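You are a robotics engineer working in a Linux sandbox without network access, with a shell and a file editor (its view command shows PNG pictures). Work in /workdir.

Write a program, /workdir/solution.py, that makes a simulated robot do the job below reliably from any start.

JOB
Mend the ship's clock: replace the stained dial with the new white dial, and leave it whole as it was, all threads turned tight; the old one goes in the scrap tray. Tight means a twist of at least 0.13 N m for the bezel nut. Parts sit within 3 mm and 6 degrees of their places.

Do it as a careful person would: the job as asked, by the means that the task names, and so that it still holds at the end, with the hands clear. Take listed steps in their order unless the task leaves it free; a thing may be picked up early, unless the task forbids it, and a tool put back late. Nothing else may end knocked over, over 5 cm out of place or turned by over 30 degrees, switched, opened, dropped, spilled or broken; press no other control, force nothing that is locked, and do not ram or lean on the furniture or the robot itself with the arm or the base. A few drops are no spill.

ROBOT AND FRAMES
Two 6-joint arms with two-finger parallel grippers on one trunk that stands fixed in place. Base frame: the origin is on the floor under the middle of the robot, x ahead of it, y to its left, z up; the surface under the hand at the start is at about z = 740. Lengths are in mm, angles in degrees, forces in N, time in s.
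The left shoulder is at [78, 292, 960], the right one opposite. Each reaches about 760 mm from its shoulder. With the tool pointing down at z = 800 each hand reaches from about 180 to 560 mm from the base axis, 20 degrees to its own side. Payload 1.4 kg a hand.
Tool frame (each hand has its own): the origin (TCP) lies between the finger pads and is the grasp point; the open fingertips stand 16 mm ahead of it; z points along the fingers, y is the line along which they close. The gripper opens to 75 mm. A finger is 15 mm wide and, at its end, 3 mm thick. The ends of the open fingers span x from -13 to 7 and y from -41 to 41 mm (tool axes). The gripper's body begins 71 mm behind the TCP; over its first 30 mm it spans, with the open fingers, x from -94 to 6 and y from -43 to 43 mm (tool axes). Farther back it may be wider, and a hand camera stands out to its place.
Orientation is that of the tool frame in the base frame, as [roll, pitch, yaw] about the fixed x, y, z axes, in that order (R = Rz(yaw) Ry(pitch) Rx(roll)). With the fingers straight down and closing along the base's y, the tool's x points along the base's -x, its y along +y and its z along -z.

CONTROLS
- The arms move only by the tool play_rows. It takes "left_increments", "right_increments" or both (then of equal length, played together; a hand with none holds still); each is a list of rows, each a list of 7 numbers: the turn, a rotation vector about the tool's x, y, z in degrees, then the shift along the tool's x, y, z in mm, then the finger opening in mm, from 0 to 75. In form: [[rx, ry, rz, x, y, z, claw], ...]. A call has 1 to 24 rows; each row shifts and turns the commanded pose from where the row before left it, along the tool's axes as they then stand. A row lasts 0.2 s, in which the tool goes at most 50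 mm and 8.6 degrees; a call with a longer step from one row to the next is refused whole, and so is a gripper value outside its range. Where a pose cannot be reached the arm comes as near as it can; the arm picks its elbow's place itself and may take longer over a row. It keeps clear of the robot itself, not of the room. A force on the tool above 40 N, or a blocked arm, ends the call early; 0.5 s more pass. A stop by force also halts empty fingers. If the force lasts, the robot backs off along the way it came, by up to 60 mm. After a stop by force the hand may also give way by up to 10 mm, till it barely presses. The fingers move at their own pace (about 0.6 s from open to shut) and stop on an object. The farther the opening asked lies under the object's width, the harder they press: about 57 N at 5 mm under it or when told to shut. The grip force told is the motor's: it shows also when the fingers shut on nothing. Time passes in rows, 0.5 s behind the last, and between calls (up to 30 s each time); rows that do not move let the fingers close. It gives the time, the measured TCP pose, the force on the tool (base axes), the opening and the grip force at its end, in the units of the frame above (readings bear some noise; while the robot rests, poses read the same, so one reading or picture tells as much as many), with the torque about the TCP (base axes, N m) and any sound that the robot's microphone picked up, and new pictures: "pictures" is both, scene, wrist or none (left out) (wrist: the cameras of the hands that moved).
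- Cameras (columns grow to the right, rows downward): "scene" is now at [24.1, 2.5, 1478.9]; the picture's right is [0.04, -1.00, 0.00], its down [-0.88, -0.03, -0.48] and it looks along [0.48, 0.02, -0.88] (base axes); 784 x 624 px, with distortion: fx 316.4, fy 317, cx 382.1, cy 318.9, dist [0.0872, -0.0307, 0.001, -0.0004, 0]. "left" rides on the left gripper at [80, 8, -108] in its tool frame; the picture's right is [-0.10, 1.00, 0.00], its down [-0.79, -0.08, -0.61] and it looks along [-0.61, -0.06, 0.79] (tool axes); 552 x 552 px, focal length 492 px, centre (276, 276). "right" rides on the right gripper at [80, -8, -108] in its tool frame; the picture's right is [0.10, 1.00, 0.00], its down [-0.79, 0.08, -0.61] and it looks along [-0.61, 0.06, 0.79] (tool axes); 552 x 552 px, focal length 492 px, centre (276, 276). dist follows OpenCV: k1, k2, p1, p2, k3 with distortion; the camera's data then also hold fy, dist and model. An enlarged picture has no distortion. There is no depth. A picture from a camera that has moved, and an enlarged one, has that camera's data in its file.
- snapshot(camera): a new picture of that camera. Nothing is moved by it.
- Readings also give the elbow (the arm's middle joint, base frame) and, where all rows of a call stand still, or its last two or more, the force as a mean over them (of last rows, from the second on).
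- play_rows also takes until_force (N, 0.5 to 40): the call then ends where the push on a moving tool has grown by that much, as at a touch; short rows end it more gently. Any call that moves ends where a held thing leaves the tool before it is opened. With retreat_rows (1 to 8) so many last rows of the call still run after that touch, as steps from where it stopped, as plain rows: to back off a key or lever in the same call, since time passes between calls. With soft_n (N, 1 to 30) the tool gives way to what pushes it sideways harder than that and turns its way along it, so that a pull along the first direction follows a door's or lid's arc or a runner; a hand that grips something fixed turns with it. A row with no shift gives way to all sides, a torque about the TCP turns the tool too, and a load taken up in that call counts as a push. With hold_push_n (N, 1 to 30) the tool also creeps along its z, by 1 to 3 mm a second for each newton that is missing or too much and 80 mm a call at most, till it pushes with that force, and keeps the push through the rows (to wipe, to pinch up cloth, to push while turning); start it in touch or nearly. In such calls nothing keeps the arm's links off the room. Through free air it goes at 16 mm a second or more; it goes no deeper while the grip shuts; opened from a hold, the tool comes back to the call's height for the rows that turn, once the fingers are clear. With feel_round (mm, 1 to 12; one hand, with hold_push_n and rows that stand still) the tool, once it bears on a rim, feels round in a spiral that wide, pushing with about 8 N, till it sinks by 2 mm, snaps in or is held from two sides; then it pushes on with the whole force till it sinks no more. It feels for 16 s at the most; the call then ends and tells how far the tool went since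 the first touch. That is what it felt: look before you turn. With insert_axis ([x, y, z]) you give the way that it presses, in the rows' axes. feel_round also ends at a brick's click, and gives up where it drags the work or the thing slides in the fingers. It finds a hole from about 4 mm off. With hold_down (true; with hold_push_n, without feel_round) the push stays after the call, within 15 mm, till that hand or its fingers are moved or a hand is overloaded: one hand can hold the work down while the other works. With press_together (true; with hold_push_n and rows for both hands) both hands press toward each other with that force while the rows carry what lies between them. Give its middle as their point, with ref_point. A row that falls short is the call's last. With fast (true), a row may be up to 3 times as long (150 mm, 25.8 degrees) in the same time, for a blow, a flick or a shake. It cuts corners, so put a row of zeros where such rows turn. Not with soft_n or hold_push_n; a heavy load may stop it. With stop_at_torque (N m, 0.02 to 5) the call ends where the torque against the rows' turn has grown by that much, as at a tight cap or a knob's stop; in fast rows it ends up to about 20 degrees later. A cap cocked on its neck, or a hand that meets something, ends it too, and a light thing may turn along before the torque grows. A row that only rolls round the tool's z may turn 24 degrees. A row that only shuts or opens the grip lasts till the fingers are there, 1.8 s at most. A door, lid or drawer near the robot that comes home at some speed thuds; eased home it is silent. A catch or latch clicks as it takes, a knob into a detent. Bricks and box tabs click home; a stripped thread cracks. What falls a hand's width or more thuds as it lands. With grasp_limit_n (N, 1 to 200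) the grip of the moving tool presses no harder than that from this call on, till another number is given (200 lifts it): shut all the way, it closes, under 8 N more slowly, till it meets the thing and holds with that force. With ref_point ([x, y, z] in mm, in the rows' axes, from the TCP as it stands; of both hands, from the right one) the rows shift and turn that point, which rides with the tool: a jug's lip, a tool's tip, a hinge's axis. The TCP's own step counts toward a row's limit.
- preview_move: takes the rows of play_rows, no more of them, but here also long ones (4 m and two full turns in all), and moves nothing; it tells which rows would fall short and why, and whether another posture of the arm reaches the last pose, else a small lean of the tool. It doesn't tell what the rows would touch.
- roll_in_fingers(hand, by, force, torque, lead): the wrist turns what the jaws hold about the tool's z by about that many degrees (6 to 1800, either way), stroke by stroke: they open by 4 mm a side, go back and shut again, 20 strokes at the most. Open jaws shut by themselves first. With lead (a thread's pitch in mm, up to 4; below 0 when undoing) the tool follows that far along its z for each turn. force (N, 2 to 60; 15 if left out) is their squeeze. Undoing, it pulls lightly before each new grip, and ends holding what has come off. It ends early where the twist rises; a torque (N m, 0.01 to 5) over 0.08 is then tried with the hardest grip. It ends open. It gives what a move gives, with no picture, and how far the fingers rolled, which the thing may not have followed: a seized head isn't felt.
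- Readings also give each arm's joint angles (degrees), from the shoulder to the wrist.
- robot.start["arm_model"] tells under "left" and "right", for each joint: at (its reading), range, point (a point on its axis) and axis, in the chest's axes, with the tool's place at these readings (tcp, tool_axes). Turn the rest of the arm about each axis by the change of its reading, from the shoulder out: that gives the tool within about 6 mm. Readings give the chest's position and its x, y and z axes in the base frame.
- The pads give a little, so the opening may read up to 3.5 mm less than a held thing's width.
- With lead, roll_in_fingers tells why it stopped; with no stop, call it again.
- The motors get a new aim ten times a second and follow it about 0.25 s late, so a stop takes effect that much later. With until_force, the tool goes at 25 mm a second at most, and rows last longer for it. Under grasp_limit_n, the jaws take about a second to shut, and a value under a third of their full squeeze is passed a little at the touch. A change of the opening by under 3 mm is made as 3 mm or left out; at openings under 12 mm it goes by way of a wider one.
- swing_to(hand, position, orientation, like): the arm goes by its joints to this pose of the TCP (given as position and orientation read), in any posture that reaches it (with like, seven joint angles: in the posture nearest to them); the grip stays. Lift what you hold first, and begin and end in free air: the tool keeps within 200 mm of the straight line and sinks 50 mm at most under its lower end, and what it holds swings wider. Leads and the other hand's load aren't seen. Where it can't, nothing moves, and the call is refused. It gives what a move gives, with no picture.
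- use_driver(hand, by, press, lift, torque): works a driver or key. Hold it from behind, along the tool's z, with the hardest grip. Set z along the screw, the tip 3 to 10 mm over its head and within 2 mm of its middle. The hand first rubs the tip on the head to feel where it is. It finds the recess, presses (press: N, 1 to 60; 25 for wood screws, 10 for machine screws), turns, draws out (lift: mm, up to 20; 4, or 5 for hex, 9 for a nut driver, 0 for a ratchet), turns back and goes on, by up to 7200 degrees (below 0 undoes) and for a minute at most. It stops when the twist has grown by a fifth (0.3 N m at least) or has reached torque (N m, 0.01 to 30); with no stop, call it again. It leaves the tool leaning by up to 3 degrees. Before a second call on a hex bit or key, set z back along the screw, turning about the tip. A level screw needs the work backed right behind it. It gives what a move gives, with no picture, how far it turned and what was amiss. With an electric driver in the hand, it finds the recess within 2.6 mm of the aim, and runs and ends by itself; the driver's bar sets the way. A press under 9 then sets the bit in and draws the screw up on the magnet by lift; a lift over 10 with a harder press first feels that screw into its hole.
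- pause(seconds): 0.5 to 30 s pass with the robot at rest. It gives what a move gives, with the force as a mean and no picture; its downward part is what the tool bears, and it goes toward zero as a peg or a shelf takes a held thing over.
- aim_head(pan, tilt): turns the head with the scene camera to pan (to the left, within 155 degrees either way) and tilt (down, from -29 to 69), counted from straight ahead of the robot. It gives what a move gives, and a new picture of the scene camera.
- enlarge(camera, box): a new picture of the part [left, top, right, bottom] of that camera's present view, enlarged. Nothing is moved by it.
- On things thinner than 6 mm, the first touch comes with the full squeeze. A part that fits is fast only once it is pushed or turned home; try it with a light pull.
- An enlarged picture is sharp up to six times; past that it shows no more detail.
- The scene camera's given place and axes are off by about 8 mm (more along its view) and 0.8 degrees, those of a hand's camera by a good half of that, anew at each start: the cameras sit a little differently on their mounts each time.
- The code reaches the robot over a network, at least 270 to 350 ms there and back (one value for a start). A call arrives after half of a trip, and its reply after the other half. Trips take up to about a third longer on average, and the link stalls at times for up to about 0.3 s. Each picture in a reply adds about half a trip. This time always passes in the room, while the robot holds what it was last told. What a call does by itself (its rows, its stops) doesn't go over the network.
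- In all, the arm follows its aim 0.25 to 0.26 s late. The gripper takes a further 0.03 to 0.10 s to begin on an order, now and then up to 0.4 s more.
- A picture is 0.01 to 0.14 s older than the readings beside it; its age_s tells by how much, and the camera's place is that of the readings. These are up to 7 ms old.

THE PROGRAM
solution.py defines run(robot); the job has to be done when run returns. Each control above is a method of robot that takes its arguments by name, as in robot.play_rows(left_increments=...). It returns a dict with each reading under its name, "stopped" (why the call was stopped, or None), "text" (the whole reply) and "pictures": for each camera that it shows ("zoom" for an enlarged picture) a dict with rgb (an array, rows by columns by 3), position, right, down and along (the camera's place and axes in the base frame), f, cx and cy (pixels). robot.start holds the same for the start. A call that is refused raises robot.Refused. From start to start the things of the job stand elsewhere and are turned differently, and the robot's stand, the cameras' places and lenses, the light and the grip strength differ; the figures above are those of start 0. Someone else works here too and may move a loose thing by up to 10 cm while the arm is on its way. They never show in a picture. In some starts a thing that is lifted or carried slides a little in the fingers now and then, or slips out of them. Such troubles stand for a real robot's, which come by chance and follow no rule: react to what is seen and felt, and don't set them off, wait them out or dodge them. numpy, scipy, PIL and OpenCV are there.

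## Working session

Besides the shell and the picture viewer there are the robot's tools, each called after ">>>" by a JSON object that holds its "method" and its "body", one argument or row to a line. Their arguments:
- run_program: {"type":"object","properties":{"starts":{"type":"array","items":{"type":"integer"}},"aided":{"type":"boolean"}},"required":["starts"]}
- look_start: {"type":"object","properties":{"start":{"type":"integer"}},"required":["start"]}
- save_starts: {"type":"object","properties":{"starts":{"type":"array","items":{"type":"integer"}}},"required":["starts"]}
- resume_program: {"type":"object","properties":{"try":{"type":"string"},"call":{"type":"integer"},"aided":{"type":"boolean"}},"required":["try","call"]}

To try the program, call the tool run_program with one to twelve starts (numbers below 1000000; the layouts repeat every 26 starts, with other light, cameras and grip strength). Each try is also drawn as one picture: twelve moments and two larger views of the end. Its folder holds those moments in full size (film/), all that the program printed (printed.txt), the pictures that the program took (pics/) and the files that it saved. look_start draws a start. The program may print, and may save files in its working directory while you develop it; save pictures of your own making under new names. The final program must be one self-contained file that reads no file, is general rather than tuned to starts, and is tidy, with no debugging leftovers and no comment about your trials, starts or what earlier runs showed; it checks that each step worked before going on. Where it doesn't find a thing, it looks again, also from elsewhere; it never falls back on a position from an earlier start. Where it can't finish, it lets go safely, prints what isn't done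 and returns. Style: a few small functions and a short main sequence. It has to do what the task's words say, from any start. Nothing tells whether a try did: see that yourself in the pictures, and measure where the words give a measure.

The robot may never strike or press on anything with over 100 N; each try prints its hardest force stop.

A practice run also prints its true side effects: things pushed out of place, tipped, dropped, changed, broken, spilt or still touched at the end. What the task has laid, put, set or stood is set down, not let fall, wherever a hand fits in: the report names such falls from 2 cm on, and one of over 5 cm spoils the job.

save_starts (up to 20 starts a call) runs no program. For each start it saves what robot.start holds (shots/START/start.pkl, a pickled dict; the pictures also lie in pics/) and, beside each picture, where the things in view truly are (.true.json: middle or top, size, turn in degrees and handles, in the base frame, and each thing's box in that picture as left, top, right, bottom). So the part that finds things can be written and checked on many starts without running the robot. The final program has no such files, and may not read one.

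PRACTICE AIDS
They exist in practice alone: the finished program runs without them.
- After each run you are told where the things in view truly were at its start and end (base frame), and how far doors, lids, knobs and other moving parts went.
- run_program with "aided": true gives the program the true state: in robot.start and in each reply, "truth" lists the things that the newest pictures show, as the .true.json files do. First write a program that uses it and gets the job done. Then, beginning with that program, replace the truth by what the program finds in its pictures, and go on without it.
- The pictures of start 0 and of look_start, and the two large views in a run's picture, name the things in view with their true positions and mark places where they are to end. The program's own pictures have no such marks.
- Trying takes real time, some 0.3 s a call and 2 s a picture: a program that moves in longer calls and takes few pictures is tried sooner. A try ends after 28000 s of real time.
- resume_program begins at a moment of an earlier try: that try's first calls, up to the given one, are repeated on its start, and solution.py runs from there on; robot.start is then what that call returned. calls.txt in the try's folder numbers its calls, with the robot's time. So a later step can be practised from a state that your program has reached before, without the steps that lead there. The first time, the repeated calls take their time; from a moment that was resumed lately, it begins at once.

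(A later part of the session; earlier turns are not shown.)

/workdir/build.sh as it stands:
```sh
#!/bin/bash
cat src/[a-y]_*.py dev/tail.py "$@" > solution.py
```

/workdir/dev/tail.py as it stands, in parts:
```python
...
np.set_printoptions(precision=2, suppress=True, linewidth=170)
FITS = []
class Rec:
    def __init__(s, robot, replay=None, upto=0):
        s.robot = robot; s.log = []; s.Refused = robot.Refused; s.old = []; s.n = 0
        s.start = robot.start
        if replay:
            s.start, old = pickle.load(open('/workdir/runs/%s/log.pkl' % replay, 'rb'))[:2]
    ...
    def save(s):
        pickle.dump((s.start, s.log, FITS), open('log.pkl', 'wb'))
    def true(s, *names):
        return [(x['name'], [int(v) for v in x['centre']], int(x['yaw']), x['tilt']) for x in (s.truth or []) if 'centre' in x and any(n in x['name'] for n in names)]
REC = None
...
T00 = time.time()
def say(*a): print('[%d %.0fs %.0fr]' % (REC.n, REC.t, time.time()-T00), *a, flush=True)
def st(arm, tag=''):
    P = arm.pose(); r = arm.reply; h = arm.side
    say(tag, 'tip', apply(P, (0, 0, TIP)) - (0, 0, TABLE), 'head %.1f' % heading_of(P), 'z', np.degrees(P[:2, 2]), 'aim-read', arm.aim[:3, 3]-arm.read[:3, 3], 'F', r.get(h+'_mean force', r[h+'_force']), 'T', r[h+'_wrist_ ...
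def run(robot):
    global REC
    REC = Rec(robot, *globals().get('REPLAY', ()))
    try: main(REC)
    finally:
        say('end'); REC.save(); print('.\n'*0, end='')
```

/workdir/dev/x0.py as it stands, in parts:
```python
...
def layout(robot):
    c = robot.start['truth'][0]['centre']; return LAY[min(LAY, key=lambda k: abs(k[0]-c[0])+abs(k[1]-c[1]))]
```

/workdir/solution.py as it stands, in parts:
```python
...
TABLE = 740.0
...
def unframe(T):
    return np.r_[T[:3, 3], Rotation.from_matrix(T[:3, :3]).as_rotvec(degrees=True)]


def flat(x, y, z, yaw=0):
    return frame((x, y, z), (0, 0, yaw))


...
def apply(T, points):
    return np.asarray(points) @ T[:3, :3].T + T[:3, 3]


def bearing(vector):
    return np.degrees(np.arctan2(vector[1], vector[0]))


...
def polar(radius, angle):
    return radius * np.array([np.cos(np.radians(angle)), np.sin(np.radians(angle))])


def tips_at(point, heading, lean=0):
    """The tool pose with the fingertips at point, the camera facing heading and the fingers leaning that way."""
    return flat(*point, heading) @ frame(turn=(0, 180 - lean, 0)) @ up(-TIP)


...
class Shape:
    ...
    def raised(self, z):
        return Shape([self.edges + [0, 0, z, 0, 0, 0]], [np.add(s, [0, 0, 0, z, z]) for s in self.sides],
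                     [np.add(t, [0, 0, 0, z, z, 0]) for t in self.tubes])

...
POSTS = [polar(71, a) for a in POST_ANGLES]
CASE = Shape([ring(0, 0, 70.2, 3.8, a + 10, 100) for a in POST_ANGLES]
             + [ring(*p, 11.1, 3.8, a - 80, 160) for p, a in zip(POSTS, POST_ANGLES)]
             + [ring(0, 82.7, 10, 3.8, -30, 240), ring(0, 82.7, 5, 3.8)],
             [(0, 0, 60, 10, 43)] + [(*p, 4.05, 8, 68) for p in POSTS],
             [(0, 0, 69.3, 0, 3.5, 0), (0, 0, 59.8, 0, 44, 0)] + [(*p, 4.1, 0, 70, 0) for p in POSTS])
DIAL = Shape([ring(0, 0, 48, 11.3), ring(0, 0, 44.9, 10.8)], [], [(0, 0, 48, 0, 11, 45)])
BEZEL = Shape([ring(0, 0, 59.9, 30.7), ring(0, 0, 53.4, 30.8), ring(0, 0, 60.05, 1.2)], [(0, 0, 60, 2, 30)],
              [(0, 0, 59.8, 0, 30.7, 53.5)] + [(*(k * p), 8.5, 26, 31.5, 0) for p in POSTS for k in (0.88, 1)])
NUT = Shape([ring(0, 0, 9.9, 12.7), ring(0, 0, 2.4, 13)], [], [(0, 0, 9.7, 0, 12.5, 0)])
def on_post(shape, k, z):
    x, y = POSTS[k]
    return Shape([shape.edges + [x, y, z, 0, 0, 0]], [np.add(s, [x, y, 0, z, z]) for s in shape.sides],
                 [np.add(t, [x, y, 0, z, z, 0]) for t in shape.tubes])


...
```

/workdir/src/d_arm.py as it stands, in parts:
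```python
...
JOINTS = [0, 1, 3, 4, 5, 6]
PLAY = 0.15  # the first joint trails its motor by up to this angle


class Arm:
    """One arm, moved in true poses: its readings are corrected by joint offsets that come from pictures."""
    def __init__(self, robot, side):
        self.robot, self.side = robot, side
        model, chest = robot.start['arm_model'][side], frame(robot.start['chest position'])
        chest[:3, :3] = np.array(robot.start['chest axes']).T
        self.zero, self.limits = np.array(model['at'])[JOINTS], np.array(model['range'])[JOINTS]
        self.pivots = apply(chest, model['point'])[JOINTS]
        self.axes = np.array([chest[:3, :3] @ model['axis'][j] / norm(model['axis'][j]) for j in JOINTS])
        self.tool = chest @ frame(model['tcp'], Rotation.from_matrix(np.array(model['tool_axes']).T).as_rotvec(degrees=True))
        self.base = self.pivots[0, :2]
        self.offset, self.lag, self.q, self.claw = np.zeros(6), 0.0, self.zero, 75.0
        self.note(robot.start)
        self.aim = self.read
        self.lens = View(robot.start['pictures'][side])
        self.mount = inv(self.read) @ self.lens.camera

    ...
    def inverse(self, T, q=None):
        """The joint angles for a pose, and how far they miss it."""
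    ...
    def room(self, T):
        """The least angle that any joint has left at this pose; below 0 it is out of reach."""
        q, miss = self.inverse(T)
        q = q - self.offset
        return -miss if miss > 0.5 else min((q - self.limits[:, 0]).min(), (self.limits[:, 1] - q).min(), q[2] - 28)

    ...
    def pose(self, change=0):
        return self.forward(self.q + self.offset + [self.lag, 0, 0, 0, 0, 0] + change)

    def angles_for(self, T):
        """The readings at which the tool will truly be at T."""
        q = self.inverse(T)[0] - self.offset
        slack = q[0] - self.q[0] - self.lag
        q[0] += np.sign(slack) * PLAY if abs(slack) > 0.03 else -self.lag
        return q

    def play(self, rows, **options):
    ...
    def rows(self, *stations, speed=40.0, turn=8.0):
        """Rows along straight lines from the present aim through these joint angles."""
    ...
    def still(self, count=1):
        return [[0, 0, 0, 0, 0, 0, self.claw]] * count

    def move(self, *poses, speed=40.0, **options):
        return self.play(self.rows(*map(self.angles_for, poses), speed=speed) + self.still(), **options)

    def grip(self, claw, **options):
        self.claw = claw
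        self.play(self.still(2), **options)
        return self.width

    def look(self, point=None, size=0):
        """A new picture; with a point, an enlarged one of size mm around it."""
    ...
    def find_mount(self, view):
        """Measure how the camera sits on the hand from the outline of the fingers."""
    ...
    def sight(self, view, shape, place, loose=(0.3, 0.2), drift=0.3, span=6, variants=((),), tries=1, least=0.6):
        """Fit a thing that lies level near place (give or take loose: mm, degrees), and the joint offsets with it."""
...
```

```bash
cd /workdir; python - <<'E'
s=open('dev/tail.py').read()
s=s.replace("FITS = []\n","""FITS = []
import builtins
LOGF = open('log.txt', 'w')
def print(*a, **k):
    k.pop('flush', 0); builtins.print(*a, **k, file=LOGF, flush=True)
""")
s=s.replace("""    try: main(REC)
    finally:
        say('end'); REC.save(); print('.\\n'*0, end='')""","""    import traceback
    try: main(REC)
    except Exception:
        print(traceback.format_exc()); builtins.print(traceback.format_exc()[-300:])
    finally:
        say('end'); REC.save(); builtins.print('calls', REC.n, 'sim', REC.t, 'real', int(time.time()-T00))""")
open('dev/tail.py','w').write(s)
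s=open('src/d_arm.py').read()
s=s.replace("PLAY = 0.15  # the first joint trails its motor by up to this angle\n","PLAY = 0.15  # the first joint trails its motor by up to this angle\nSLACK = np.array([0.2, 0.5, 0.55, 0.35, 0, 0.2])  # friction swallows this much of a joint's order when it turns back\n")
s=s.replace("self.offset, self.lag, self.q, self.claw = np.zeros(6), 0.0, self.zero, 75.0","self.offset, self.way, self.lag, self.q, self.claw = np.zeros(6), np.zeros(6), 0.0, self.zero, 75.0")
s=s.replace("""                now = T
            q0 = q1
""","""                now = T
            self.way, q0 = np.where(abs(q1 - q0) > 0.04, np.sign(q1 - q0), self.way), q1
""")
s=s.replace("""    def grip(self""","""    def ease(self, T):
        \"\"\"A short step to T, reckoned from where the joints are; returns how far the tool is still off.\"\"\"
        step = self.angles_for(T) - self.q
        back = (step * self.way < 0) & (abs(step) > 0.04)
        self.play(self.rows(self.inverse(self.aim, self.q)[0] + step + back * np.sign(step) * SLACK, speed=10) + self.still())
        return norm(self.pose()[:3, 3] - T[:3, 3])

    def grip(self""")
open('src/d_arm.py','w').write(s)
E
cat > dev/x1.py <<'E'
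def sweep(arm, point):
    out, plans = bearing(point[:2] - arm.base), []
    for lean in LEANS:
        turns = np.array([d for d in range(-120, 121, 4) if min(arm.room(tips_at(point + (0, 0, z), out + d, lean)) for z in (0, 18)) > 3])
        if len(turns):
            run = max(np.split(turns, np.flatnonzero(np.diff(turns) > 4) + 1), key=len)
            plans.append((run[-1] - run[0] - 0.5 * lean, lean, out + run[0], out + run[-1]))
    say('plans', arm.side, norm(point[:2] - arm.base), [(p[1], int(p[2]-out), int(p[3]-out)) for p in plans])
    return max(plans)[1:] if plans else None
def arc(arm, p, h0, h1, lean, dz, step=24):
    n = int(abs(h1-h0)/step+.999)
    return arm.rows(*[arm.angles_for(tips_at(p+(0,0,dz*k/n), h0+(h1-h0)*k/n, lean)) for k in range(1, n+1)], turn=28.2)
LEANS = (0, 8, 14, 20)
def err(arm, T): return unframe(inv(T) @ arm.pose())
def main(robot):
    global LEANS
    L = layout(robot); T0 = robot.start['truth']
    left, right = Arm(robot, 'left'), Arm(robot, 'right')
    right.move(tips_at((280, -360, 975), 0)); left.move(tips_at((280, 380, 975), 0))
    robot.aim_head(pan=0, tilt=55); robot.enlarge(camera='scene', box=[192, 130, 592, 448]); T0 = robot.truth
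    if L in (6, 14):
        for z in (835, 900):
          for h in (-150, -110, -60, -20, 30):
            for y in (0, 100):
              xs = range(280, 150, -10); rows = []; now = left.aim
              for x in xs:
                T = tips_at((x, y, z-16), h); s = unframe(inv(now) @ T); rows.append([float(v) for v in (*s[3:], *s[:3], 30)]); now = T
              try:
                r = robot.robot.preview_move(left_increments=rows); print(z, h, y, r['text'][:420].replace('\n', ' | '), list(r.keys()) if y == 0 and h == -150 else '')
              except robot.Refused as e: print(z, h, y, 'refused', e)
    c = np.mean([x['centre'] for x in T0 if x['name'] == 'bezel nut'], 0)
    clock = flat(c[0], c[1], TABLE, T0[0]['yaw'])
    whole = CASE + BEZEL.raised(44) + DIAL.raised(44)
    for k in range(3): whole = whole + on_post(NUT, k, 76)
    D = np.array([[norm(apply(clock, (*P, 0))[:2]-a.base) for P in POSTS] for a in (left, right)])
    k = int(D.min(0).argmax()); arm = (left, right)[int(D[:, k].argmin())]
    if L in (3, 9, 5): LEANS = (10,)
    a = bearing(c[:2]-arm.base); d = min(norm(c[:2]-arm.base)-70, 430)
    arm.move(tips_at((*(arm.base+polar(d, a)), TABLE+150), a, 5))
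    arm.find_mount(arm.look())
    clock = arm.sight(arm.look(), whole, clock, (1, .5), 2, 35, [(0,0,0,0,0,0,i,j,k) for i in (-3,0,3) for j in (-3,0,3) for k in (-3,3)], 4)
    p = apply(clock, (*POSTS[k], 79.5))
    def tr():
        t = robot.true('nut'); say(robot.true('case'), min(t, key=lambda x: norm(np.array(x[1])-p)))
    lean, h0, h1 = sweep(arm, p); mid = (h0+h1)/2
    arm.claw = 30
    arm.move(tips_at(p+(0,0,30), mid, lean), tips_at(p+(0,0,18), mid, lean))
    clock = arm.sight(arm.look(), whole, clock); p = apply(clock, (*POSTS[k], 79.5)); tr()
    for z in (12, 9, 6, 3, 0):
        T = tips_at(p+(0,0,z), mid, lean); arm.ease(T); say('ease', z, err(arm, T))
    arm.play(arm.still(3)); say('still', err(arm, T))
    arm.look(p, 50)
    arm.play(arc(arm, p, mid, h0, lean, 0), fast=True)
    for i in range(4):
        arm.claw = 0; rows = arm.still() + arc(arm, p, h0, h1, lean, .45) + arm.still(i % 2)
        p = p + (0, 0, .45)
        arm.claw = 28; rows += arm.still() + arc(arm, p, h1, h0, lean, 0)
        arm.play(rows, fast=True); say(len(rows), h1-h0, err(arm, tips_at(p, h0, lean))); tr()
    arm.play(arc(arm, p, h0, mid, lean, 0), fast=True)
    if L in (7, 13, 19):
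        arm.grip(0); st(arm)
        for d in (5, 15, 30, 50):
            arm.move(tips_at(p+(*polar(-d, mid+30), 0), mid, lean), speed=10); st(arm, d); tr()
        arm.move(tips_at(p, mid, lean), speed=10)
        for z in (5, 10, 20):
            arm.move(tips_at(p+(0, 0, z), mid, lean), speed=10); st(arm, z); tr()
        arm.move(tips_at(p, mid, lean), speed=10); arm.grip(30)
    arm.move(tips_at(p+(0,0,30), mid, lean))
    if L in (3, 5, 9):
        arm.claw = 0
        for r in (30, 57):
            q = apply(clock, (*polar(r, 90), 0)); a = bearing(q[:2]-arm.base)
            arm.move(tips_at(q+(0,0,110), a, 5)); arm.move(tips_at(q+(0,0,88), a, 5))
            clock = arm.sight(arm.look(), whole, clock)
            for z in (82, 78, 74, 70, 66, 62):
                arm.move(tips_at(q+(0,0,z), a, 5)); st(arm, (r, z))
            arm.move(tips_at(q+(0,0,110), a, 5))
    if L in (18, 20, 21):
        if arm is right: right.move(tips_at((280, -360, 975), 0))
        arm = left; arm.claw = 75
        w = [x for x in T0 if x['name'] == 'white dial'][0]; W = flat(*w['centre'][:2], TABLE, w['yaw']) @ flat(0, -1.7, 0)
        a = bearing(W[:2, 3]-arm.base)
        for dh, z in ((0, 60), (80, 35), (-80, 35)):
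            arm.move(tips_at((*(W[:2, 3]-polar(20, a+dh)), TABLE+140), a+dh)); arm.move(tips_at((*(W[:2, 3]-polar(20, a+dh)), TABLE+z), a+dh))
            if dh == 0: arm.find_mount(arm.look())
            W2 = arm.sight(arm.look(), DIAL, W, (2, .5), 1 if dh == 0 else .3, 25)
            W = W if W2 is None else W2
            arm.look(apply(W, (0, 48, 4)), 45); arm.look(apply(W, (0, 0, 3)), 40)
E
bash build.sh dev/x0.py dev/x1.py; python -c "import ast;ast.parse(open('solution.py').read())"
```

```text
(no output)
```

>>> {"method": "run_program", "body": {
  "starts": [1,3,5,6,7,9,13,16,17,18,20,21],
  "aided": true
}}

```text
start 1: the program ran to its end; ended at 46 s after 23 calls; force stops 0; side effects: none; picture: runs/013_start1/film.png
truly, at the start (base frame, mm): clock case middle [487.0, 65.0, 783.0], turned -110.0 degrees; white dial middle [491.0, 292.0, 745.0], turned -86.0 degrees; glazed bezel middle [472.0, 70.0, 800.0], turned -110.0 degrees; hour hand middle [490.0, 73.0, 792.0], turned -110.0 degrees; minute hand middle [484.0, 51.0, 800.0], turned -110.0 degrees; bezel nut middle [494.0, -3.0, 822.0], turned -110.0 degrees; bezel nut middle [536.0, 113.0, 822.0], turned -110.0 degrees; bezel nut middle [415.0, 91.0, 822.0], turned -110.0 degrees; stained dial middle [483.0, 66.0, 789.0], turned -110.0 degrees; scrap tray top [419.0, -141.0, 744.0], turned -83.0 degrees; steel clamp nut middle [280.0, 472.0, 747.0], turned -90.0 degrees; tail runner middle [350.0, 582.0, 766.0], turned -90.0 degrees; red lock knob middle [338.0, 472.0, 746.0], turned -90.0 degrees; rest saddle middle [417.0, 474.0, 759.0], turned -90.0 degrees; black drill chuck middle [278.0, 687.0, 766.0], turned 10.0 degrees; scrap tray middle [419.0,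 -141.0, 748.0], turned -83.0 degrees
truly, at the end (base frame, mm): clock case middle [487.0, 65.0, 783.0], turned -109.0 degrees; white dial middle [491.0, 292.0, 745.0], turned -86.0 degrees; glazed bezel middle [473.0, 70.0, 800.0], turned -109.0 degrees; hour hand middle [490.0, 73.0, 792.0], turned -109.0 degrees; minute hand middle [485.0, 51.0, 800.0], turned -109.0 degrees; bezel nut middle [496.0, -3.0, 823.0], turned 34.0 degrees; bezel nut middle [536.0, 113.0, 822.0], turned -109.0 degrees; bezel nut middle [415.0, 90.0, 822.0], turned -109.0 degrees; stained dial middle [484.0, 66.0, 789.0], turned -109.0 degrees; scrap tray top [419.0, -141.0, 744.0], turned -83.0 degrees; scrap tray middle [419.0, -141.0, 748.0], turned -83.0 degrees; ship clock leaflet middle [710.0, 39.0, 873.0], turned -89.0 degrees; steel clamp nut middle [280.0, 472.0, 747.0], turned -90.0 degrees; red lock knob middle [338.0, 472.0, 746.0], turned -90.0 degrees; rest saddle middle [417.0, 474.0, 759.0], turned -90.0 degrees; tail runner middle [350.0, 582.0, 766.0], turned -90.0 degrees
calls 23 sim 45.3 real 206

start 3: the program ran to its end; ended at 74 s after 47 calls; force stops 0; side effects: none; picture: runs/013_start3/film.png
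truly, at the start (base frame, mm): clock case middle [390.0, 44.0, 783.0], turned -43.0 degrees; white dial middle [395.0, 244.0, 745.0], turned 92.0 degrees; glazed bezel middle [380.0, 33.0, 800.0], turned -43.0 degrees; hour hand middle [384.0, 50.0, 792.0], turned -43.0 degrees; minute hand middle [402.0, 36.0, 800.0], turned -43.0 degrees; bezel nut middle [456.0, 24.0, 822.0], turned -43.0 degrees; bezel nut middle [366.0, 108.0, 822.0], turned -43.0 degrees; bezel nut middle [338.0, -12.0, 822.0], turned -43.0 degrees; stained dial middle [388.0, 41.0, 789.0], turned -43.0 degrees; scrap tray top [530.0, -182.0, 744.0], turned -90.0 degrees; scrap tray middle [530.0, -182.0, 748.0], turned -90.0 degrees
truly, at the end (base frame, mm): clock case middle [390.0, 44.0, 783.0], turned -43.0 degrees; white dial middle [395.0, 244.0, 745.0], turned 92.0 degrees; glazed bezel middle [380.0, 33.0, 800.0], turned -43.0 degrees; hour hand middle [384.0, 50.0, 792.0], turned -43.0 degrees; minute hand middle [402.0, 36.0, 800.0], turned -43.0 degrees; bezel nut middle [456.0, 24.0, 823.0], turned 164.0 degrees; bezel nut middle [366.0, 108.0, 822.0], turned -43.0 degrees; bezel nut middle [338.0, -12.0, 822.0], turned -43.0 degrees; stained dial middle [388.0, 41.0, 789.0], turned -43.0 degrees; scrap tray top [530.0, -182.0, 744.0], turned -90.0 degrees; scrap tray middle [530.0, -182.0, 748.0], turned -90.0 degrees; ship clock leaflet middle [763.0, 82.0, 873.0], turned -102.0 degrees
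calls 47 sim 73.8 real 297

start 5: the program ran to its end; ended at 74 s after 47 calls; force stops 0; side effects: none; picture: runs/013_start5/film.png
truly, at the start (base frame, mm): clock case middle [368.0, -29.0, 783.0], turned -115.0 degrees; white dial middle [368.0, 195.0, 745.0], turned 9.0 degrees; glazed bezel middle [354.0, -22.0, 800.0], turned -115.0 degrees; hour hand middle [371.0, -21.0, 792.0], turned -115.0 degrees; minute hand middle [364.0, -43.0, 800.0], turned -115.0 degrees; bezel nut middle [369.0, -97.0, 822.0], turned -115.0 degrees; bezel nut middle [421.0, 15.0, 822.0], turned -115.0 degrees; bezel nut middle [298.0, 3.0, 822.0], turned -115.0 degrees; stained dial middle [365.0, -27.0, 789.0], turned -115.0 degrees; scrap tray top [430.0, -232.0, 744.0], turned -90.0 degrees; scrap tray middle [430.0, -232.0, 748.0], turned -90.0 degrees; ship clock leaflet middle [663.0, 76.0, 873.0], turned -89.0 degrees; red lock knob middle [288.0, 472.0, 746.0], turned -90.0 degrees; rest saddle middle [367.0, 474.0, 759.0], turned -90.0 degrees; tailstock middle [458.0, 469.0, 780.0], turned -90.0 degrees
truly, at the end (base frame, mm): clock case middle [368.0, -29.0, 783.0], turned -115.0 degrees; glazed bezel middle [354.0, -22.0, 800.0], turned -115.0 degrees; hour hand middle [372.0, -21.0, 792.0], turned -115.0 degrees; minute hand middle [364.0, -43.0, 800.0], turned -115.0 degrees; bezel nut middle [369.0, -97.0, 822.0], turned -115.0 degrees; bezel nut middle [421.0, 15.0, 823.0], turned 88.0 degrees; bezel nut middle [298.0, 4.0, 822.0], turned -115.0 degrees; stained dial middle [365.0, -27.0, 789.0], turned -115.0 degrees; scrap tray top [430.0, -232.0, 744.0], turned -90.0 degrees; scrap tray middle [430.0, -232.0, 748.0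], turned -90.0 degrees; ship clock leaflet middle [663.0, 76.0, 873.0], turned -89.0 degrees
calls 47 sim 73.7 real 384

start 6: the program ran to its end; ended at 56 s after 47 calls; force stops 0; side effects: none; picture: runs/013_start6/film.png
truly, at the start (base frame, mm): clock case middle [273.0, 100.0, 783.0], turned -96.0 degrees; white dial middle [399.0, -74.0, 745.0], turned 17.0 degrees; glazed bezel middle [258.0, 102.0, 800.0], turned -96.0 degrees; hour hand middle [274.0, 109.0, 792.0], turned -96.0 degrees; minute hand middle [273.0, 86.0, 800.0], turned -96.0 degrees; bezel nut middle [296.0, 36.0, 822.0], turned -96.0 degrees; bezel nut middle [309.0, 158.0, 822.0], turned -96.0 degrees; bezel nut middle [197.0, 109.0, 822.0], turned -96.0 degrees; stained dial middle [269.0, 101.0, 789.0], turned -96.0 degrees; scrap tray top [430.0, -232.0, 744.0], turned -90.0 degrees; red lock knob middle [288.0, 472.0, 746.0], turned -90.0 degrees; rest saddle middle [366.0, 474.0, 759.0], turned -90.0 degrees; steel clamp nut middle [230.0, 472.0, 747.0], turned -90.0 degrees; scrap tray middle [430.0, -232.0, 748.0], turned -90.0 degrees; tailstock middle [458.0, 469.0, 780.0], turned -90.0 degrees; tail runner middle [300.0, 582.0, 766.0], turned -90.0 degrees
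truly, at the end (base frame, mm): clock case middle [273.0, 100.0, 783.0], turned -96.0 degrees; white dial middle [399.0, -74.0, 745.0], turned 17.0 degrees; glazed bezel middle [258.0, 102.0, 800.0], turned -96.0 degrees; hour hand middle [274.0, 109.0, 792.0], turned -96.0 degrees; minute hand middle [273.0, 86.0, 800.0], turned -96.0 degrees; bezel nut middle [296.0, 36.0, 823.0], turned 152.0 degrees; bezel nut middle [309.0, 158.0, 822.0], turned -96.0 degrees; bezel nut middle [197.0, 109.0, 822.0], turned -96.0 degrees; stained dial middle [269.0, 101.0, 789.0], turned -96.0 degrees; scrap tray top [430.0, -232.0, 744.0], turned -90.0 degrees; scrap tray middle [430.0, -232.0, 748.0], turned -90.0 degrees; ship clock leaflet middle [679.0, 44.0, 873.0], turned -79.0 degrees
calls 27 sim 55.8 real 174

start 7: the program ran to its end; ended at 65 s after 38 calls; force stops 0; side effects: none; picture: runs/013_start7/film.png
truly, at the start (base frame, mm): clock case middle [362.0, -40.0, 783.0], turned -114.0 degrees; white dial middle [446.0, 158.0, 745.0], turned -66.0 degrees; glazed bezel middle [348.0, -33.0, 800.0], turned -114.0 degrees; hour hand middle [365.0, -32.0, 792.0], turned -114.0 degrees; minute hand middle [358.0, -54.0, 800.0], turned -114.0 degrees; bezel nut middle [364.0, -108.0, 822.0], turned -114.0 degrees; bezel nut middle [414.0, 4.0, 822.0], turned -114.0 degrees; bezel nut middle [292.0, -8.0, 822.0], turned -114.0 degrees; stained dial middle [358.0, -38.0, 789.0], turned -114.0 degrees; scrap tray top [430.0, -232.0, 744.0], turned -90.0 degrees; scrap tray middle [430.0, -232.0, 748.0], turned -90.0 degrees; ship clock leaflet middle [648.0, 69.0, 873.0], turned -87.0 degrees
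truly, at the end (base frame, mm): clock case middle [362.0, -39.0, 783.0], turned -113.0 degrees; white dial middle [446.0, 158.0, 745.0], turned -66.0 degrees; glazed bezel middle [348.0, -33.0, 800.0], turned -113.0 degrees; hour hand middle [365.0, -31.0, 792.0], turned -113.0 degrees; minute hand middle [358.0, -53.0, 800.0], turned -113.0 degrees; bezel nut middle [365.0, -107.0, 822.0], turned -113.0 degrees; bezel nut middle [413.0, 6.0, 823.0], turned 74.0 degrees; bezel nut middle [291.0, -8.0, 822.0], turned -113.0 degrees; stained dial middle [358.0, -37.0, 789.0], turned -113.0 degrees; scrap tray top [430.0, -232.0, 744.0], turned -90.0 degrees; ship clock leaflet middle [648.0, 69.0, 873.0], turned -87.0 degrees; scrap tray middle [430.0, -232.0, 748.0], turned -90.0 degrees
calls 38 sim 64.9 real 278

start 9: the program ran to its end; ended at 61 s after 36 calls; force stops 0; side effects: none; picture: runs/013_start9/film.png
truly, at the start (base frame, mm): clock case middle [407.0, 48.0, 783.0], turned -48.0 degrees; white dial middle [389.0, 374.0, 745.0], turned 149.0 degrees; glazed bezel middle [395.0, 38.0, 800.0], turned -48.0 degrees; hour hand middle [401.0, 54.0, 792.0], turned -48.0 degrees; minute hand middle [418.0, 38.0, 800.0], turned -48.0 degrees; bezel nut middle [470.0, 22.0, 822.0], turned -48.0 degrees; bezel nut middle [388.0, 114.0, 822.0], turned -48.0 degrees; bezel nut middle [350.0, -3.0, 822.0], turned -48.0 degrees; stained dial middle [404.0, 45.0, 789.0], turned -48.0 degrees; scrap tray top [430.0, -182.0, 744.0], turned -90.0 degrees; scrap tray middle [430.0, -182.0, 748.0], turned -90.0 degrees; ship clock leaflet middle [693.0, -6.0, 873.0], turned -97.0 degrees
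truly, at the end (base frame, mm): clock case middle [413.0, 56.0, 783.0], turned -56.0 degrees; glazed bezel middle [401.0, 47.0, 800.0], turned -56.0 degrees; hour hand middle [409.0, 63.0, 792.0], turned -56.0 degrees; minute hand middle [423.0, 45.0, 800.0], turned -56.0 degrees; bezel nut middle [473.0, 21.0, 823.0], turned 179.0 degrees; bezel nut middle [404.0, 123.0, 822.0], turned -56.0 degrees; bezel nut middle [350.0, 13.0, 822.0], turned -56.0 degrees; stained dial middle [410.0, 54.0, 789.0], turned -56.0 degrees; scrap tray top [430.0, -182.0, 744.0], turned -90.0 degrees; ship clock leaflet middle [693.0, -6.0, 873.0], turned -97.0 degrees; scrap tray middle [430.0, -182.0, 748.0], turned -90.0 degrees
^^
  File "solution.py", line 574, in main
    q = apply(clock, (*polar(r, 90), 0)); a = bearing(q[:2]-arm.base)
  File "solution.py", line 42, in apply
    return np.asarray(points) @ T[:3, :3].T + T[:3, 3]
                                ~^^^^^^^^
TypeError: 'NoneType' object is not subscriptable

calls 36 sim 61.1 real 234

start 13: the program ran to its end; ended at 69 s after 36 calls; force stops 0; side effects: none; picture: runs/013_start13/film.png
truly, at the start (base frame, mm): clock case middle [452.0, 47.0, 783.0], turned -89.0 degrees; white dial middle [395.0, 258.0, 745.0], turned 110.0 degrees; glazed bezel middle [437.0, 47.0, 800.0], turned -89.0 degrees; hour hand middle [452.0, 56.0, 792.0], turned -89.0 degrees; minute hand middle [455.0, 33.0, 800.0], turned -89.0 degrees; bezel nut middle [484.0, -14.0, 822.0], turned -89.0 degrees; bezel nut middle [481.0, 109.0, 822.0], turned -89.0 degrees; bezel nut middle [376.0, 45.0, 822.0], turned -89.0 degrees; stained dial middle [449.0, 47.0, 789.0], turned -89.0 degrees; scrap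 tray top [430.0, -182.0, 744.0], turned -90.0 degrees; scrap tray middle [430.0, -182.0, 748.0], turned -90.0 degrees; ship clock leaflet middle [671.0, 49.0, 873.0], turned -94.0 degrees
truly, at the end (base frame, mm): clock case middle [508.0, 46.0, 783.0], turned -150.0 degrees; white dial middle [395.0, 258.0, 745.0], turned 110.0 degrees; glazed bezel middle [501.0, 59.0, 800.0], turned -150.0 degrees; hour hand middle [516.0, 51.0, 792.0], turned -150.0 degrees; minute hand middle [497.0, 37.0, 800.0], turned -150.0 degrees; bezel nut middle [470.0, -11.0, 823.0], turned 163.0 degrees; bezel nut middle [577.0, 51.0, 822.0], turned -150.0 degrees; bezel nut middle [470.0, 112.0, 822.0], turned -150.0 degrees; stained dial middle [506.0, 49.0, 789.0], turned -149.0 degrees; scrap tray top [430.0, -182.0, 744.0], turned -90.0 degrees; scrap tray middle [430.0, -182.0, 748.0], turned -90.0 degrees; ship clock leaflet middle [683.0, 43.0, 873.0], turned -92.0 degrees; red lock knob middle [288.0, 522.0, 746.0], turned -90.0 degrees; steel clamp nut middle [230.0, 522.0, 747.0], turned -90.0 degrees; rest saddle middle [366.0, 524.0, 759.0], turned -90.0 degrees; tailstock middle [458.0, 519.0, 780.0], turned -90.0 degrees
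calls 36 sim 68.3 real 301

start 16: the program ran to its end; ended at 43 s after 23 calls; force stops 0; side effects: none; picture: runs/013_start16/film.png
truly, at the start (base frame, mm): clock case middle [494.0, 72.0, 783.0], turned -94.0 degrees; white dial middle [504.0, 300.0, 745.0], turned -66.0 degrees; glazed bezel middle [479.0, 73.0, 800.0], turned -94.0 degrees; minute hand middle [495.0, 57.0, 800.0], turned -94.0 degrees; bezel nut middle [520.0, 8.0, 822.0], turned -94.0 degrees; bezel nut middle [528.0, 131.0, 822.0], turned -94.0 degrees; bezel nut middle [418.0, 77.0, 822.0], turned -94.0 degrees; stained dial middle [490.0, 72.0, 789.0], turned -94.0 degrees; steel clamp nut middle [330.0, 522.0, 747.0], turned -90.0 degrees; red lock knob middle [388.0, 522.0, 746.0], turned -90.0 degrees; scrap tray middle [530.0, -182.0, 748.0], turned -90.0 degrees; rest saddle middle [467.0, 524.0, 759.0], turned -90.0 degrees; tailstock middle [558.0, 519.0, 780.0], turned -90.0 degrees
truly, at the end (base frame, mm): clock case middle [494.0, 72.0, 783.0], turned -94.0 degrees; glazed bezel middle [479.0, 73.0, 800.0], turned -94.0 degrees; minute hand middle [495.0, 57.0, 800.0], turned -94.0 degrees; bezel nut middle [520.0, 8.0, 823.0], turned 46.0 degrees; bezel nut middle [528.0, 131.0, 822.0], turned -94.0 degrees; bezel nut middle [418.0, 77.0, 822.0], turned -94.0 degrees; stained dial middle [490.0, 72.0, 789.0], turned -94.0 degrees; scrap tray top [530.0, -182.0, 744.0], turned -90.0 degrees; scrap tray middle [530.0, -182.0, 748.0], turned -90.0 degrees; ship clock leaflet middle [805.0, 161.0, 873.0], turned -91.0 degrees
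calls 23 sim 42.8 real 143

start 17: the program ran to its end; ended at 42 s after 23 calls; force stops 2, the hardest at 40 N; side effects: none; picture: runs/013_start17/film.png
truly, at the start (base frame, mm): clock case middle [489.0, 79.0, 783.0], turned -141.0 degrees; white dial middle [480.0, 332.0, 745.0], turned -134.0 degrees; glazed bezel middle [479.0, 91.0, 800.0], turned -141.0 degrees; hour hand middle [495.0, 85.0, 792.0], turned -141.0 degrees; minute hand middle [479.0, 68.0, 800.0], turned -141.0 degrees; bezel nut middle [459.0, 17.0, 822.0], turned -141.0 degrees; bezel nut middle [555.0, 94.0, 822.0], turned -141.0 degrees; bezel nut middle [441.0, 139.0, 822.0], turned -141.0 degrees; stained dial middle [486.0, 82.0, 789.0], turned -141.0 degrees; scrap tray top [530.0, -182.0, 744.0], turned -90.0 degrees; scrap tray middle [530.0, -182.0, 748.0], turned -90.0 degrees; red lock knob middle [388.0, 522.0, 746.0], turned -90.0 degrees; rest saddle middle [466.0, 524.0, 759.0], turned -90.0 degrees; ship clock leaflet middle [747.0, 59.0, 873.0], turned -83.0 degrees; tailstock middle [558.0, 519.0, 780.0], turned -90.0 degrees
truly, at the end (base frame, mm): clock case middle [494.0, 80.0, 783.0], turned -145.0 degrees; white dial middle [480.0, 332.0, 745.0], turned -134.0 degrees; glazed bezel middle [485.0, 92.0, 800.0], turned -145.0 degrees; hour hand middle [501.0, 85.0, 792.0], turned -145.0 degrees; minute hand middle [483.0, 70.0, 800.0], turned -145.0 degrees; bezel nut middle [461.0, 20.0, 822.0], turned -145.0 degrees; bezel nut middle [561.0, 91.0, 823.0], turned 57.0 degrees; bezel nut middle [450.0, 142.0, 822.0], turned -145.0 degrees; stained dial middle [491.0, 83.0, 789.0], turned -144.0 degrees; scrap tray top [530.0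, -182.0, 744.0], turned -90.0 degrees; ship clock leaflet middle [747.0, 59.0, 873.0], turned -83.0 degrees; scrap tray middle [530.0, -182.0, 748.0], turned -90.0 degrees; tailstock middle [558.0, 519.0, 780.0], turned -90.0 degrees
calls 23 sim 41.6 real 199

start 18: the program ran to its end; ended at 67 s after 42 calls; force stops 0; side effects: none; picture: runs/013_start18/film.png
truly, at the start (base frame, mm): clock case middle [434.0, 115.0, 783.0], turned -110.0 degrees; white dial middle [387.0, 320.0, 745.0], turned 74.0 degrees; glazed bezel middle [420.0, 121.0, 800.0], turned -110.0 degrees; hour hand middle [437.0, 124.0, 792.0], turned -110.0 degrees; minute hand middle [431.0, 101.0, 800.0], turned -110.0 degrees; bezel nut middle [441.0, 47.0, 822.0], turned -110.0 degrees; bezel nut middle [484.0, 163.0, 822.0], turned -110.0 degrees; bezel nut middle [362.0, 142.0, 822.0], turned -110.0 degrees; stained dial middle [431.0, 117.0, 789.0], turned -110.0 degrees; scrap tray middle [480.0, -182.0, 748.0], turned -90.0 degrees; red lock knob middle [338.0, 522.0, 746.0], turned -90.0 degrees; steel clamp nut middle [280.0, 522.0, 747.0], turned -90.0 degrees; rest saddle middle [417.0, 524.0, 759.0], turned -90.0 degrees; tailstock middle [508.0, 519.0, 780.0], turned -90.0 degrees; tail runner middle [350.0, 632.0, 766.0], turned -90.0 degrees
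truly, at the end (base frame, mm): clock case middle [435.0, 116.0, 783.0], turned -110.0 degrees; white dial middle [387.0, 320.0, 745.0], turned 74.0 degrees; glazed bezel middle [421.0, 121.0, 800.0], turned -110.0 degrees; minute hand middle [432.0, 101.0, 800.0], turned -110.0 degrees; bezel nut middle [443.0, 48.0, 823.0], turned -159.0 degrees; bezel nut middle [484.0, 163.0, 822.0], turned -110.0 degrees; bezel nut middle [363.0, 141.0, 822.0], turned -110.0 degrees; stained dial middle [431.0, 117.0, 789.0], turned -110.0 degrees; scrap tray top [480.0, -182.0, 744.0], turned -90.0 degrees; red lock knob middle [338.0, 522.0, 746.0], turned -90.0 degrees; rest saddle middle [417.0, 524.0, 759.0], turned -90.0 degrees; tailstock middle [508.0, 519.0, 780.0], turned -90.0 degrees; scrap tray middle [480.0, -182.0, 748.0], turned -90.0 degrees; ship clock leaflet middle [729.0, 104.0, 873.0], turned -86.0 degrees; black drill chuck middle [278.0, 737.0, 766.0], turned 10.0 degrees
calls 42 sim 64.9 real 209

start 20: the program ran to its end; ended at 69 s after 43 calls; force stops 0; side effects: none; picture: runs/013_start20/film.png
truly, at the start (base frame, mm): clock case middle [435.0, 73.0, 783.0], turned -26.0 degrees; white dial middle [402.0, 293.0, 745.0], turned -73.0 degrees; glazed bezel middle [429.0, 59.0, 800.0], turned -26.0 degrees; hour hand middle [428.0, 77.0, 792.0], turned -26.0 degrees; minute hand middle [449.0, 69.0, 800.0], turned -26.0 degrees; bezel nut middle [504.0, 73.0, 822.0], turned -26.0 degrees; bezel nut middle [393.0, 127.0, 822.0], turned -26.0 degrees; bezel nut middle [402.0, 4.0, 822.0], turned -26.0 degrees; stained dial middle [434.0, 70.0, 789.0], turned -26.0 degrees; scrap tray middle [480.0, -232.0,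 748.0], turned -90.0 degrees; steel clamp nut middle [280.0, 472.0, 747.0], turned -90.0 degrees; red lock knob middle [338.0, 472.0, 746.0], turned -90.0 degrees; rest saddle middle [417.0, 474.0, 759.0], turned -90.0 degrees
truly, at the end (base frame, mm): clock case middle [435.0, 73.0, 783.0], turned -26.0 degrees; white dial middle [402.0, 293.0, 745.0], turned -73.0 degrees; glazed bezel middle [429.0, 60.0, 800.0], turned -26.0 degrees; hour hand middle [428.0, 77.0, 792.0], turned -26.0 degrees; minute hand middle [449.0, 69.0, 800.0], turned -26.0 degrees; bezel nut middle [504.0, 73.0, 823.0], turned 175.0 degrees; bezel nut middle [393.0, 127.0, 822.0], turned -26.0 degrees; bezel nut middle [402.0, 5.0, 822.0], turned -26.0 degrees; stained dial middle [434.0, 70.0, 789.0], turned -26.0 degrees; scrap tray top [480.0, -232.0, 744.0], turned -90.0 degrees; rest saddle middle [417.0, 474.0, 759.0], turned -90.0 degrees; tailstock middle [508.0, 469.0, 780.0], turned -90.0 degrees; red lock knob middle [338.0, 472.0, 746.0], turned -90.0 degrees; steel clamp nut middle [280.0, 472.0, 747.0], turned -90.0 degrees; scrap tray middle [480.0, -232.0, 748.0], turned -90.0 degrees; black drill chuck middle [278.0, 687.0, 766.0], turned 10.0 degrees
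calls 43 sim 67.0 real 237

start 21: the program ran to its end; ended at 70 s after 43 calls; force stops 1, the hardest at 40 N; side effects: none; picture: runs/013_start21/film.png
truly, at the start (base frame, mm): clock case middle [452.0, 8.0, 783.0], turned -100.0 degrees; white dial middle [241.0, 155.0, 745.0], turned -107.0 degrees; glazed bezel middle [437.0, 11.0, 800.0], turned -100.0 degrees; hour hand middle [454.0, 17.0, 792.0], turned -100.0 degrees; minute hand middle [452.0, -7.0, 800.0], turned -100.0 degrees; bezel nut middle [471.0, -58.0, 822.0], turned -100.0 degrees; bezel nut middle [493.0, 63.0, 822.0], turned -100.0 degrees; bezel nut middle [377.0, 22.0, 822.0], turned -100.0 degrees; stained dial middle [449.0, 9.0, 789.0], turned -100.0 degrees; scrap tray top [430.0, -232.0, 744.0], turned -90.0 degrees; scrap tray middle [430.0, -232.0, 748.0], turned -90.0 degrees; red lock knob middle [288.0, 472.0, 746.0], turned -90.0 degrees; rest saddle middle [367.0, 474.0, 759.0], turned -90.0 degrees; steel clamp nut middle [230.0, 472.0, 747.0], turned -90.0 degrees; ship clock leaflet middle [704.0, 29.0, 873.0], turned -87.0 degrees; tailstock middle [458.0, 469.0, 780.0], turned -90.0 degrees
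truly, at the end (base frame, mm): clock case middle [453.0, 10.0, 783.0], turned -98.0 degrees; white dial middle [241.0, 155.0, 745.0], turned -107.0 degrees; glazed bezel middle [438.0, 13.0, 800.0], turned -98.0 degrees; hour hand middle [454.0, 19.0, 792.0], turned -98.0 degrees; minute hand middle [453.0, -4.0, 800.0], turned -98.0 degrees; bezel nut middle [474.0, -55.0, 822.0], turned -98.0 degrees; bezel nut middle [491.0, 67.0, 823.0], turned 99.0 degrees; bezel nut middle [377.0, 21.0, 822.0], turned -98.0 degrees; stained dial middle [449.0, 11.0, 789.0], turned -98.0 degrees; scrap tray top [430.0, -232.0, 744.0], turned -90.0 degrees; steel clamp nut middle [230.0, 472.0, 747.0], turned -90.0 degrees; scrap tray middle [430.0, -232.0, 748.0], turned -90.0 degrees; tailstock middle [458.0, 469.0, 780.0], turned -90.0 degrees
calls 43 sim 68.6 real 250
```

```bash
cd /workdir; for s in 13 17; do echo == $s; cut -c1-260 runs/013_start$s/log.txt; done
```

```text
== 13
      fit@6 q=0.96 n=108 [ 4.21  0.39  6.12  0.11  0.07 -0.06]
      fit@7 q=0.92 n=753 [-0.1   0.28 -0.34  1.22  1.26 -2.08  1.41  3.46 -2.37]
[7 10s 27r] plans right 510.42179996192186 [(0, 88, 120), (8, -112, -72), (14, -96, 92), (20, -88, 88)]
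      fit@9 q=0.91 n=430 [-0.06 -0.08  0.02 -0.24 -0.15  0.08  0.15  0.08 -0.24]
[9 15s 34r] [('clock case', [452, 47, 783], -89, 0)] ('bezel nut', [484, -14, 822], -89, 0)
[10 17s 37r] ease 12 [ 0.85  0.03 -0.4   0.1  -0.03 -0.11]
[11 19s 40r] ease 9 [-2.77  1.36 -0.36 -0.36 -0.26 -0.02]
[12 20s 43r] ease 6 [ 1.6   0.82  1.37 -0.16  0.44  0.11]
[13 21s 45r] ease 3 [ 2.06 -0.54  1.55 -0.13  0.15  0.18]
[14 23s 48r] ease 0 [-3.65 -0.9  -2.68 -0.07 -0.73 -0.14]
[15 24s 51r] still [-3.85 -0.9  -2.96  0.04 -0.83 -0.12]
   [18 play_rows] right hand out of reach, approached as far as the arm can: row 12 (row 12: joint 6 at its end (1 is at the shoulder); short by 1.0 mm and 17.0 degrees)
[18 30s 76r] 24 188.0 [ -6.77   0.79   3.94  29.64   6.5  141.09]
[18 30s 76r] [('clock case', [452, 47, 783], -89, 0)] ('bezel nut', [484, -14, 823], 86, 0)
[20 38s 123r] 25 188.0 [  1.56  -1.11  -2.04 -12.9   -3.89 -26.09]
[20 38s 123r] [('clock case', [454, 47, 783], -91, 0)] ('bezel nut', [483, -15, 823], 86, 0)
   [21 play_rows] right hand out of reach, approached as far as the arm can: row 11 (row 11: joint 6 at its end (1 is at the shoulder); short by 0.0 mm and 23.0 degrees)
[21 41s 144r] 24 188.0 [ -5.54   2.46  -2.32  28.9    7.51 140.72]
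[21 41s 144r] [('clock case', [454, 47, 783], -91, 0)] ('bezel nut', [483, -15, 823], -101, 0)
[23 49s 205r] 25 188.0 [  7.96 -18.01   1.93  -9.85  -3.31 -31.77]
[23 49s 205r] [('clock case', [508, 46, 783], -150, 0)] ('bezel nut', [470, -10, 823], -156, 0)
[25 52s 230r]  tip [483.5    2.06  82.83] head 61.2 z [13.64 16.05] aim-read [  3.24 -14.88  -0.51] F [-0.57, 2.31, -0.37] T [0.1, -0.03, -0.02] w 0.0 36.6
[26 53s 239r] 5 tip [483.41   2.21  82.95] head 61.5 z [13.7  16.24] aim-read [  0.49 -18.92  -0.68] F [1.3, 4.9, 0.2] T [-0.06, -0.05, -0.01] w 0.0 36.9
[26 53s 239r] [('clock case', [508, 46, 783], -150, 0)] ('bezel nut', [470, -11, 823], -169, 0)
[27 55s 250r] 15 tip [483.01   3.65  83.66] head 62.2 z [13.67 17.76] aim-read [ -5.3  -26.98  -1.6 ] F [3.0, 7.6, 0.2] T [0.0, -0.03, -0.11] w 0.0 36.9
[27 55s 250r] [('clock case', [508, 46, 783], -150, 0)] ('bezel nut', [470, -11, 823], -169, 0)
[28 56s 258r] 30 tip [483.41   2.91  83.96] head 63.3 z [13.74 20.23] aim-read [-12.96 -38.63  -2.17] F [1.6, 9.7, -0.7] T [-0.03, -0.04, -0.04] w 0.0 36.4
[28 56s 258r] [('clock case', [508, 46, 783], -150, 0)] ('bezel nut', [470, -11, 823], -169, 0)
[29 58s 265r] 50 tip [484.46 -59.2   74.91] head 60.7 z [13.1  13.75] aim-read [-23.66   3.39   7.11] F [2.9, 1.1, -0.5] T [0.12, -0.04, -0.01] w 0.0 36.5
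[29 58s 265r] [('clock case', [508, 46, 783], -150, 0)] ('bezel nut', [470, -11, 823], 161, 0)
[31 62s 280r] 5 tip [485.73 -14.18  88.64] head 60.4 z [14.   13.01] aim-read [ 0.79  0.75 -0.93] F [-2.0, -1.3, -0.5] T [-0.01, -0.05, 0.0] w 0.0 36.5
[31 62s 280r] [('clock case', [508, 46, 783], -150, 0)] ('bezel nut', [470, -11, 823], 164, 0)
[32 63s 282r] 10 tip [484.81 -14.99  90.14] head 60.4 z [13.78 12.81] aim-read [1.84 1.28 2.56] F [-0.9, -1.0, 0.5] T [-0.01, -0.04, 0.0] w 0.0 37.0
[32 63s 282r] [('clock case', [508, 46, 783], -150, 0)] ('bezel nut', [470, -11, 823], 164, 0)
[33 64s 284r] 20 tip [482.19 -16.45  95.24] head 60.5 z [13.27 12.45] aim-read [4.56 2.46 7.44] F [-0.6, 0.2, -1.8] T [0.0, 0.0, 0.03] w 0.0 36.7
[33 64s 284r] [('clock case', [508, 46, 783], -150, 0)] ('bezel nut', [470, -11, 823], 164, 0)
[36 68s 302r] end
== 17
      fit@6 q=0.99 n=108 [2.6  0.47 9.17 0.07 0.08 0.06]
      fit@7 q=0.89 n=774 [ 0.04  0.3  -0.61 -0.29  2.24 -3.46  3.74  1.15 -0.45]
[7 9s 27r] plans left 535.3079146731716 [(20, -60, 60)]
      fit@9 q=0.94 n=256 [ 0.   -0.01  0.    0.07 -0.15 -0.02  0.12 -0.14  0.04]
[9 15s 38r] [('clock case', [489, 79, 783], -141, 0)] ('bezel nut', [555, 94, 822], -141, 0)
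[10 17s 40r] ease 12 [-1.97 -0.67 -3.93  0.06 -0.36  0.12]
[11 18s 42r] ease 9 [ 0.34 -0.57  1.51  0.09  0.24 -0.07]
[12 20s 44r] ease 6 [ 1.24 -0.31  1.71  0.02  0.24  0.01]
[13 21s 46r] ease 3 [-0.43 -0.19 -1.39  0.03  0.14  0.03]
[14 22s 53r] ease 0 [-0.78  0.37  0.1  -0.14 -0.35  0.12]
[15 24s 68r] still [-0.78  0.37  0.1  -0.14 -0.35  0.12]
   [18 play_rows] left hand out of reach, approached as far as the arm can: row 9 (row 9: the arm can't take that pose from this posture; short by 5.0 mm and 24.0 degrees)
[18 28s 108r] 15 120.0 [ -26.5    13.7   -15.    -40.68   -8.44 -135.23]
[18 28s 108r] [('clock case', [489, 79, 783], -141, 0)] ('bezel nut', [555, 94, 823], -34, 0)
[19 33s 148r] 16 120.0 [ -1.77   0.32  -1.66  -5.82  -4.75 -22.88]
[19 33s 148r] [('clock case', [492, 80, 783], -144, 0)] ('bezel nut', [559, 92, 823], -66, 0)
   [20 play_rows] left hand out of reach, approached as far as the arm can: row 8 (row 8: the arm can't take that pose from this posture; short by 4.0 mm and 20.0 degrees)
[20 36s 166r] 15 120.0 [ -34.07   19.81  -25.2   -39.63  -12.5  -140.74]
[20 36s 166r] [('clock case', [492, 80, 783], -144, 0)] ('bezel nut', [559, 92, 823], 54, 0)
   [21 play_rows] stops so far: 1, the hardest at 40 N | stopped in row 1 (left hand): the force on the tool passed its limit at 40 N (the readings are from after the stop); the commanded pose is now the measured one
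[21 37s 182r] 16 120.0 [ -30.39   18.21  -13.61  -38.95  -10.37 -137.35]
[21 37s 182r] [('clock case', [494, 80, 783], -145, 0)] ('bezel nut', [561, 91, 823], 58, 0)
   [22 play_rows] left hand out of reach, approached as far as the arm can: row 1 (row 1: the arm can't take that pose from this posture; short by 1.0 mm and 7.0 degrees) | stops so far: 2, the hardest at 40 N | stopped in row 2 (left hand): the force on the t
   [23 play_rows] stops so far: 2, the hardest at 40 N
[23 42s 200r] end
```

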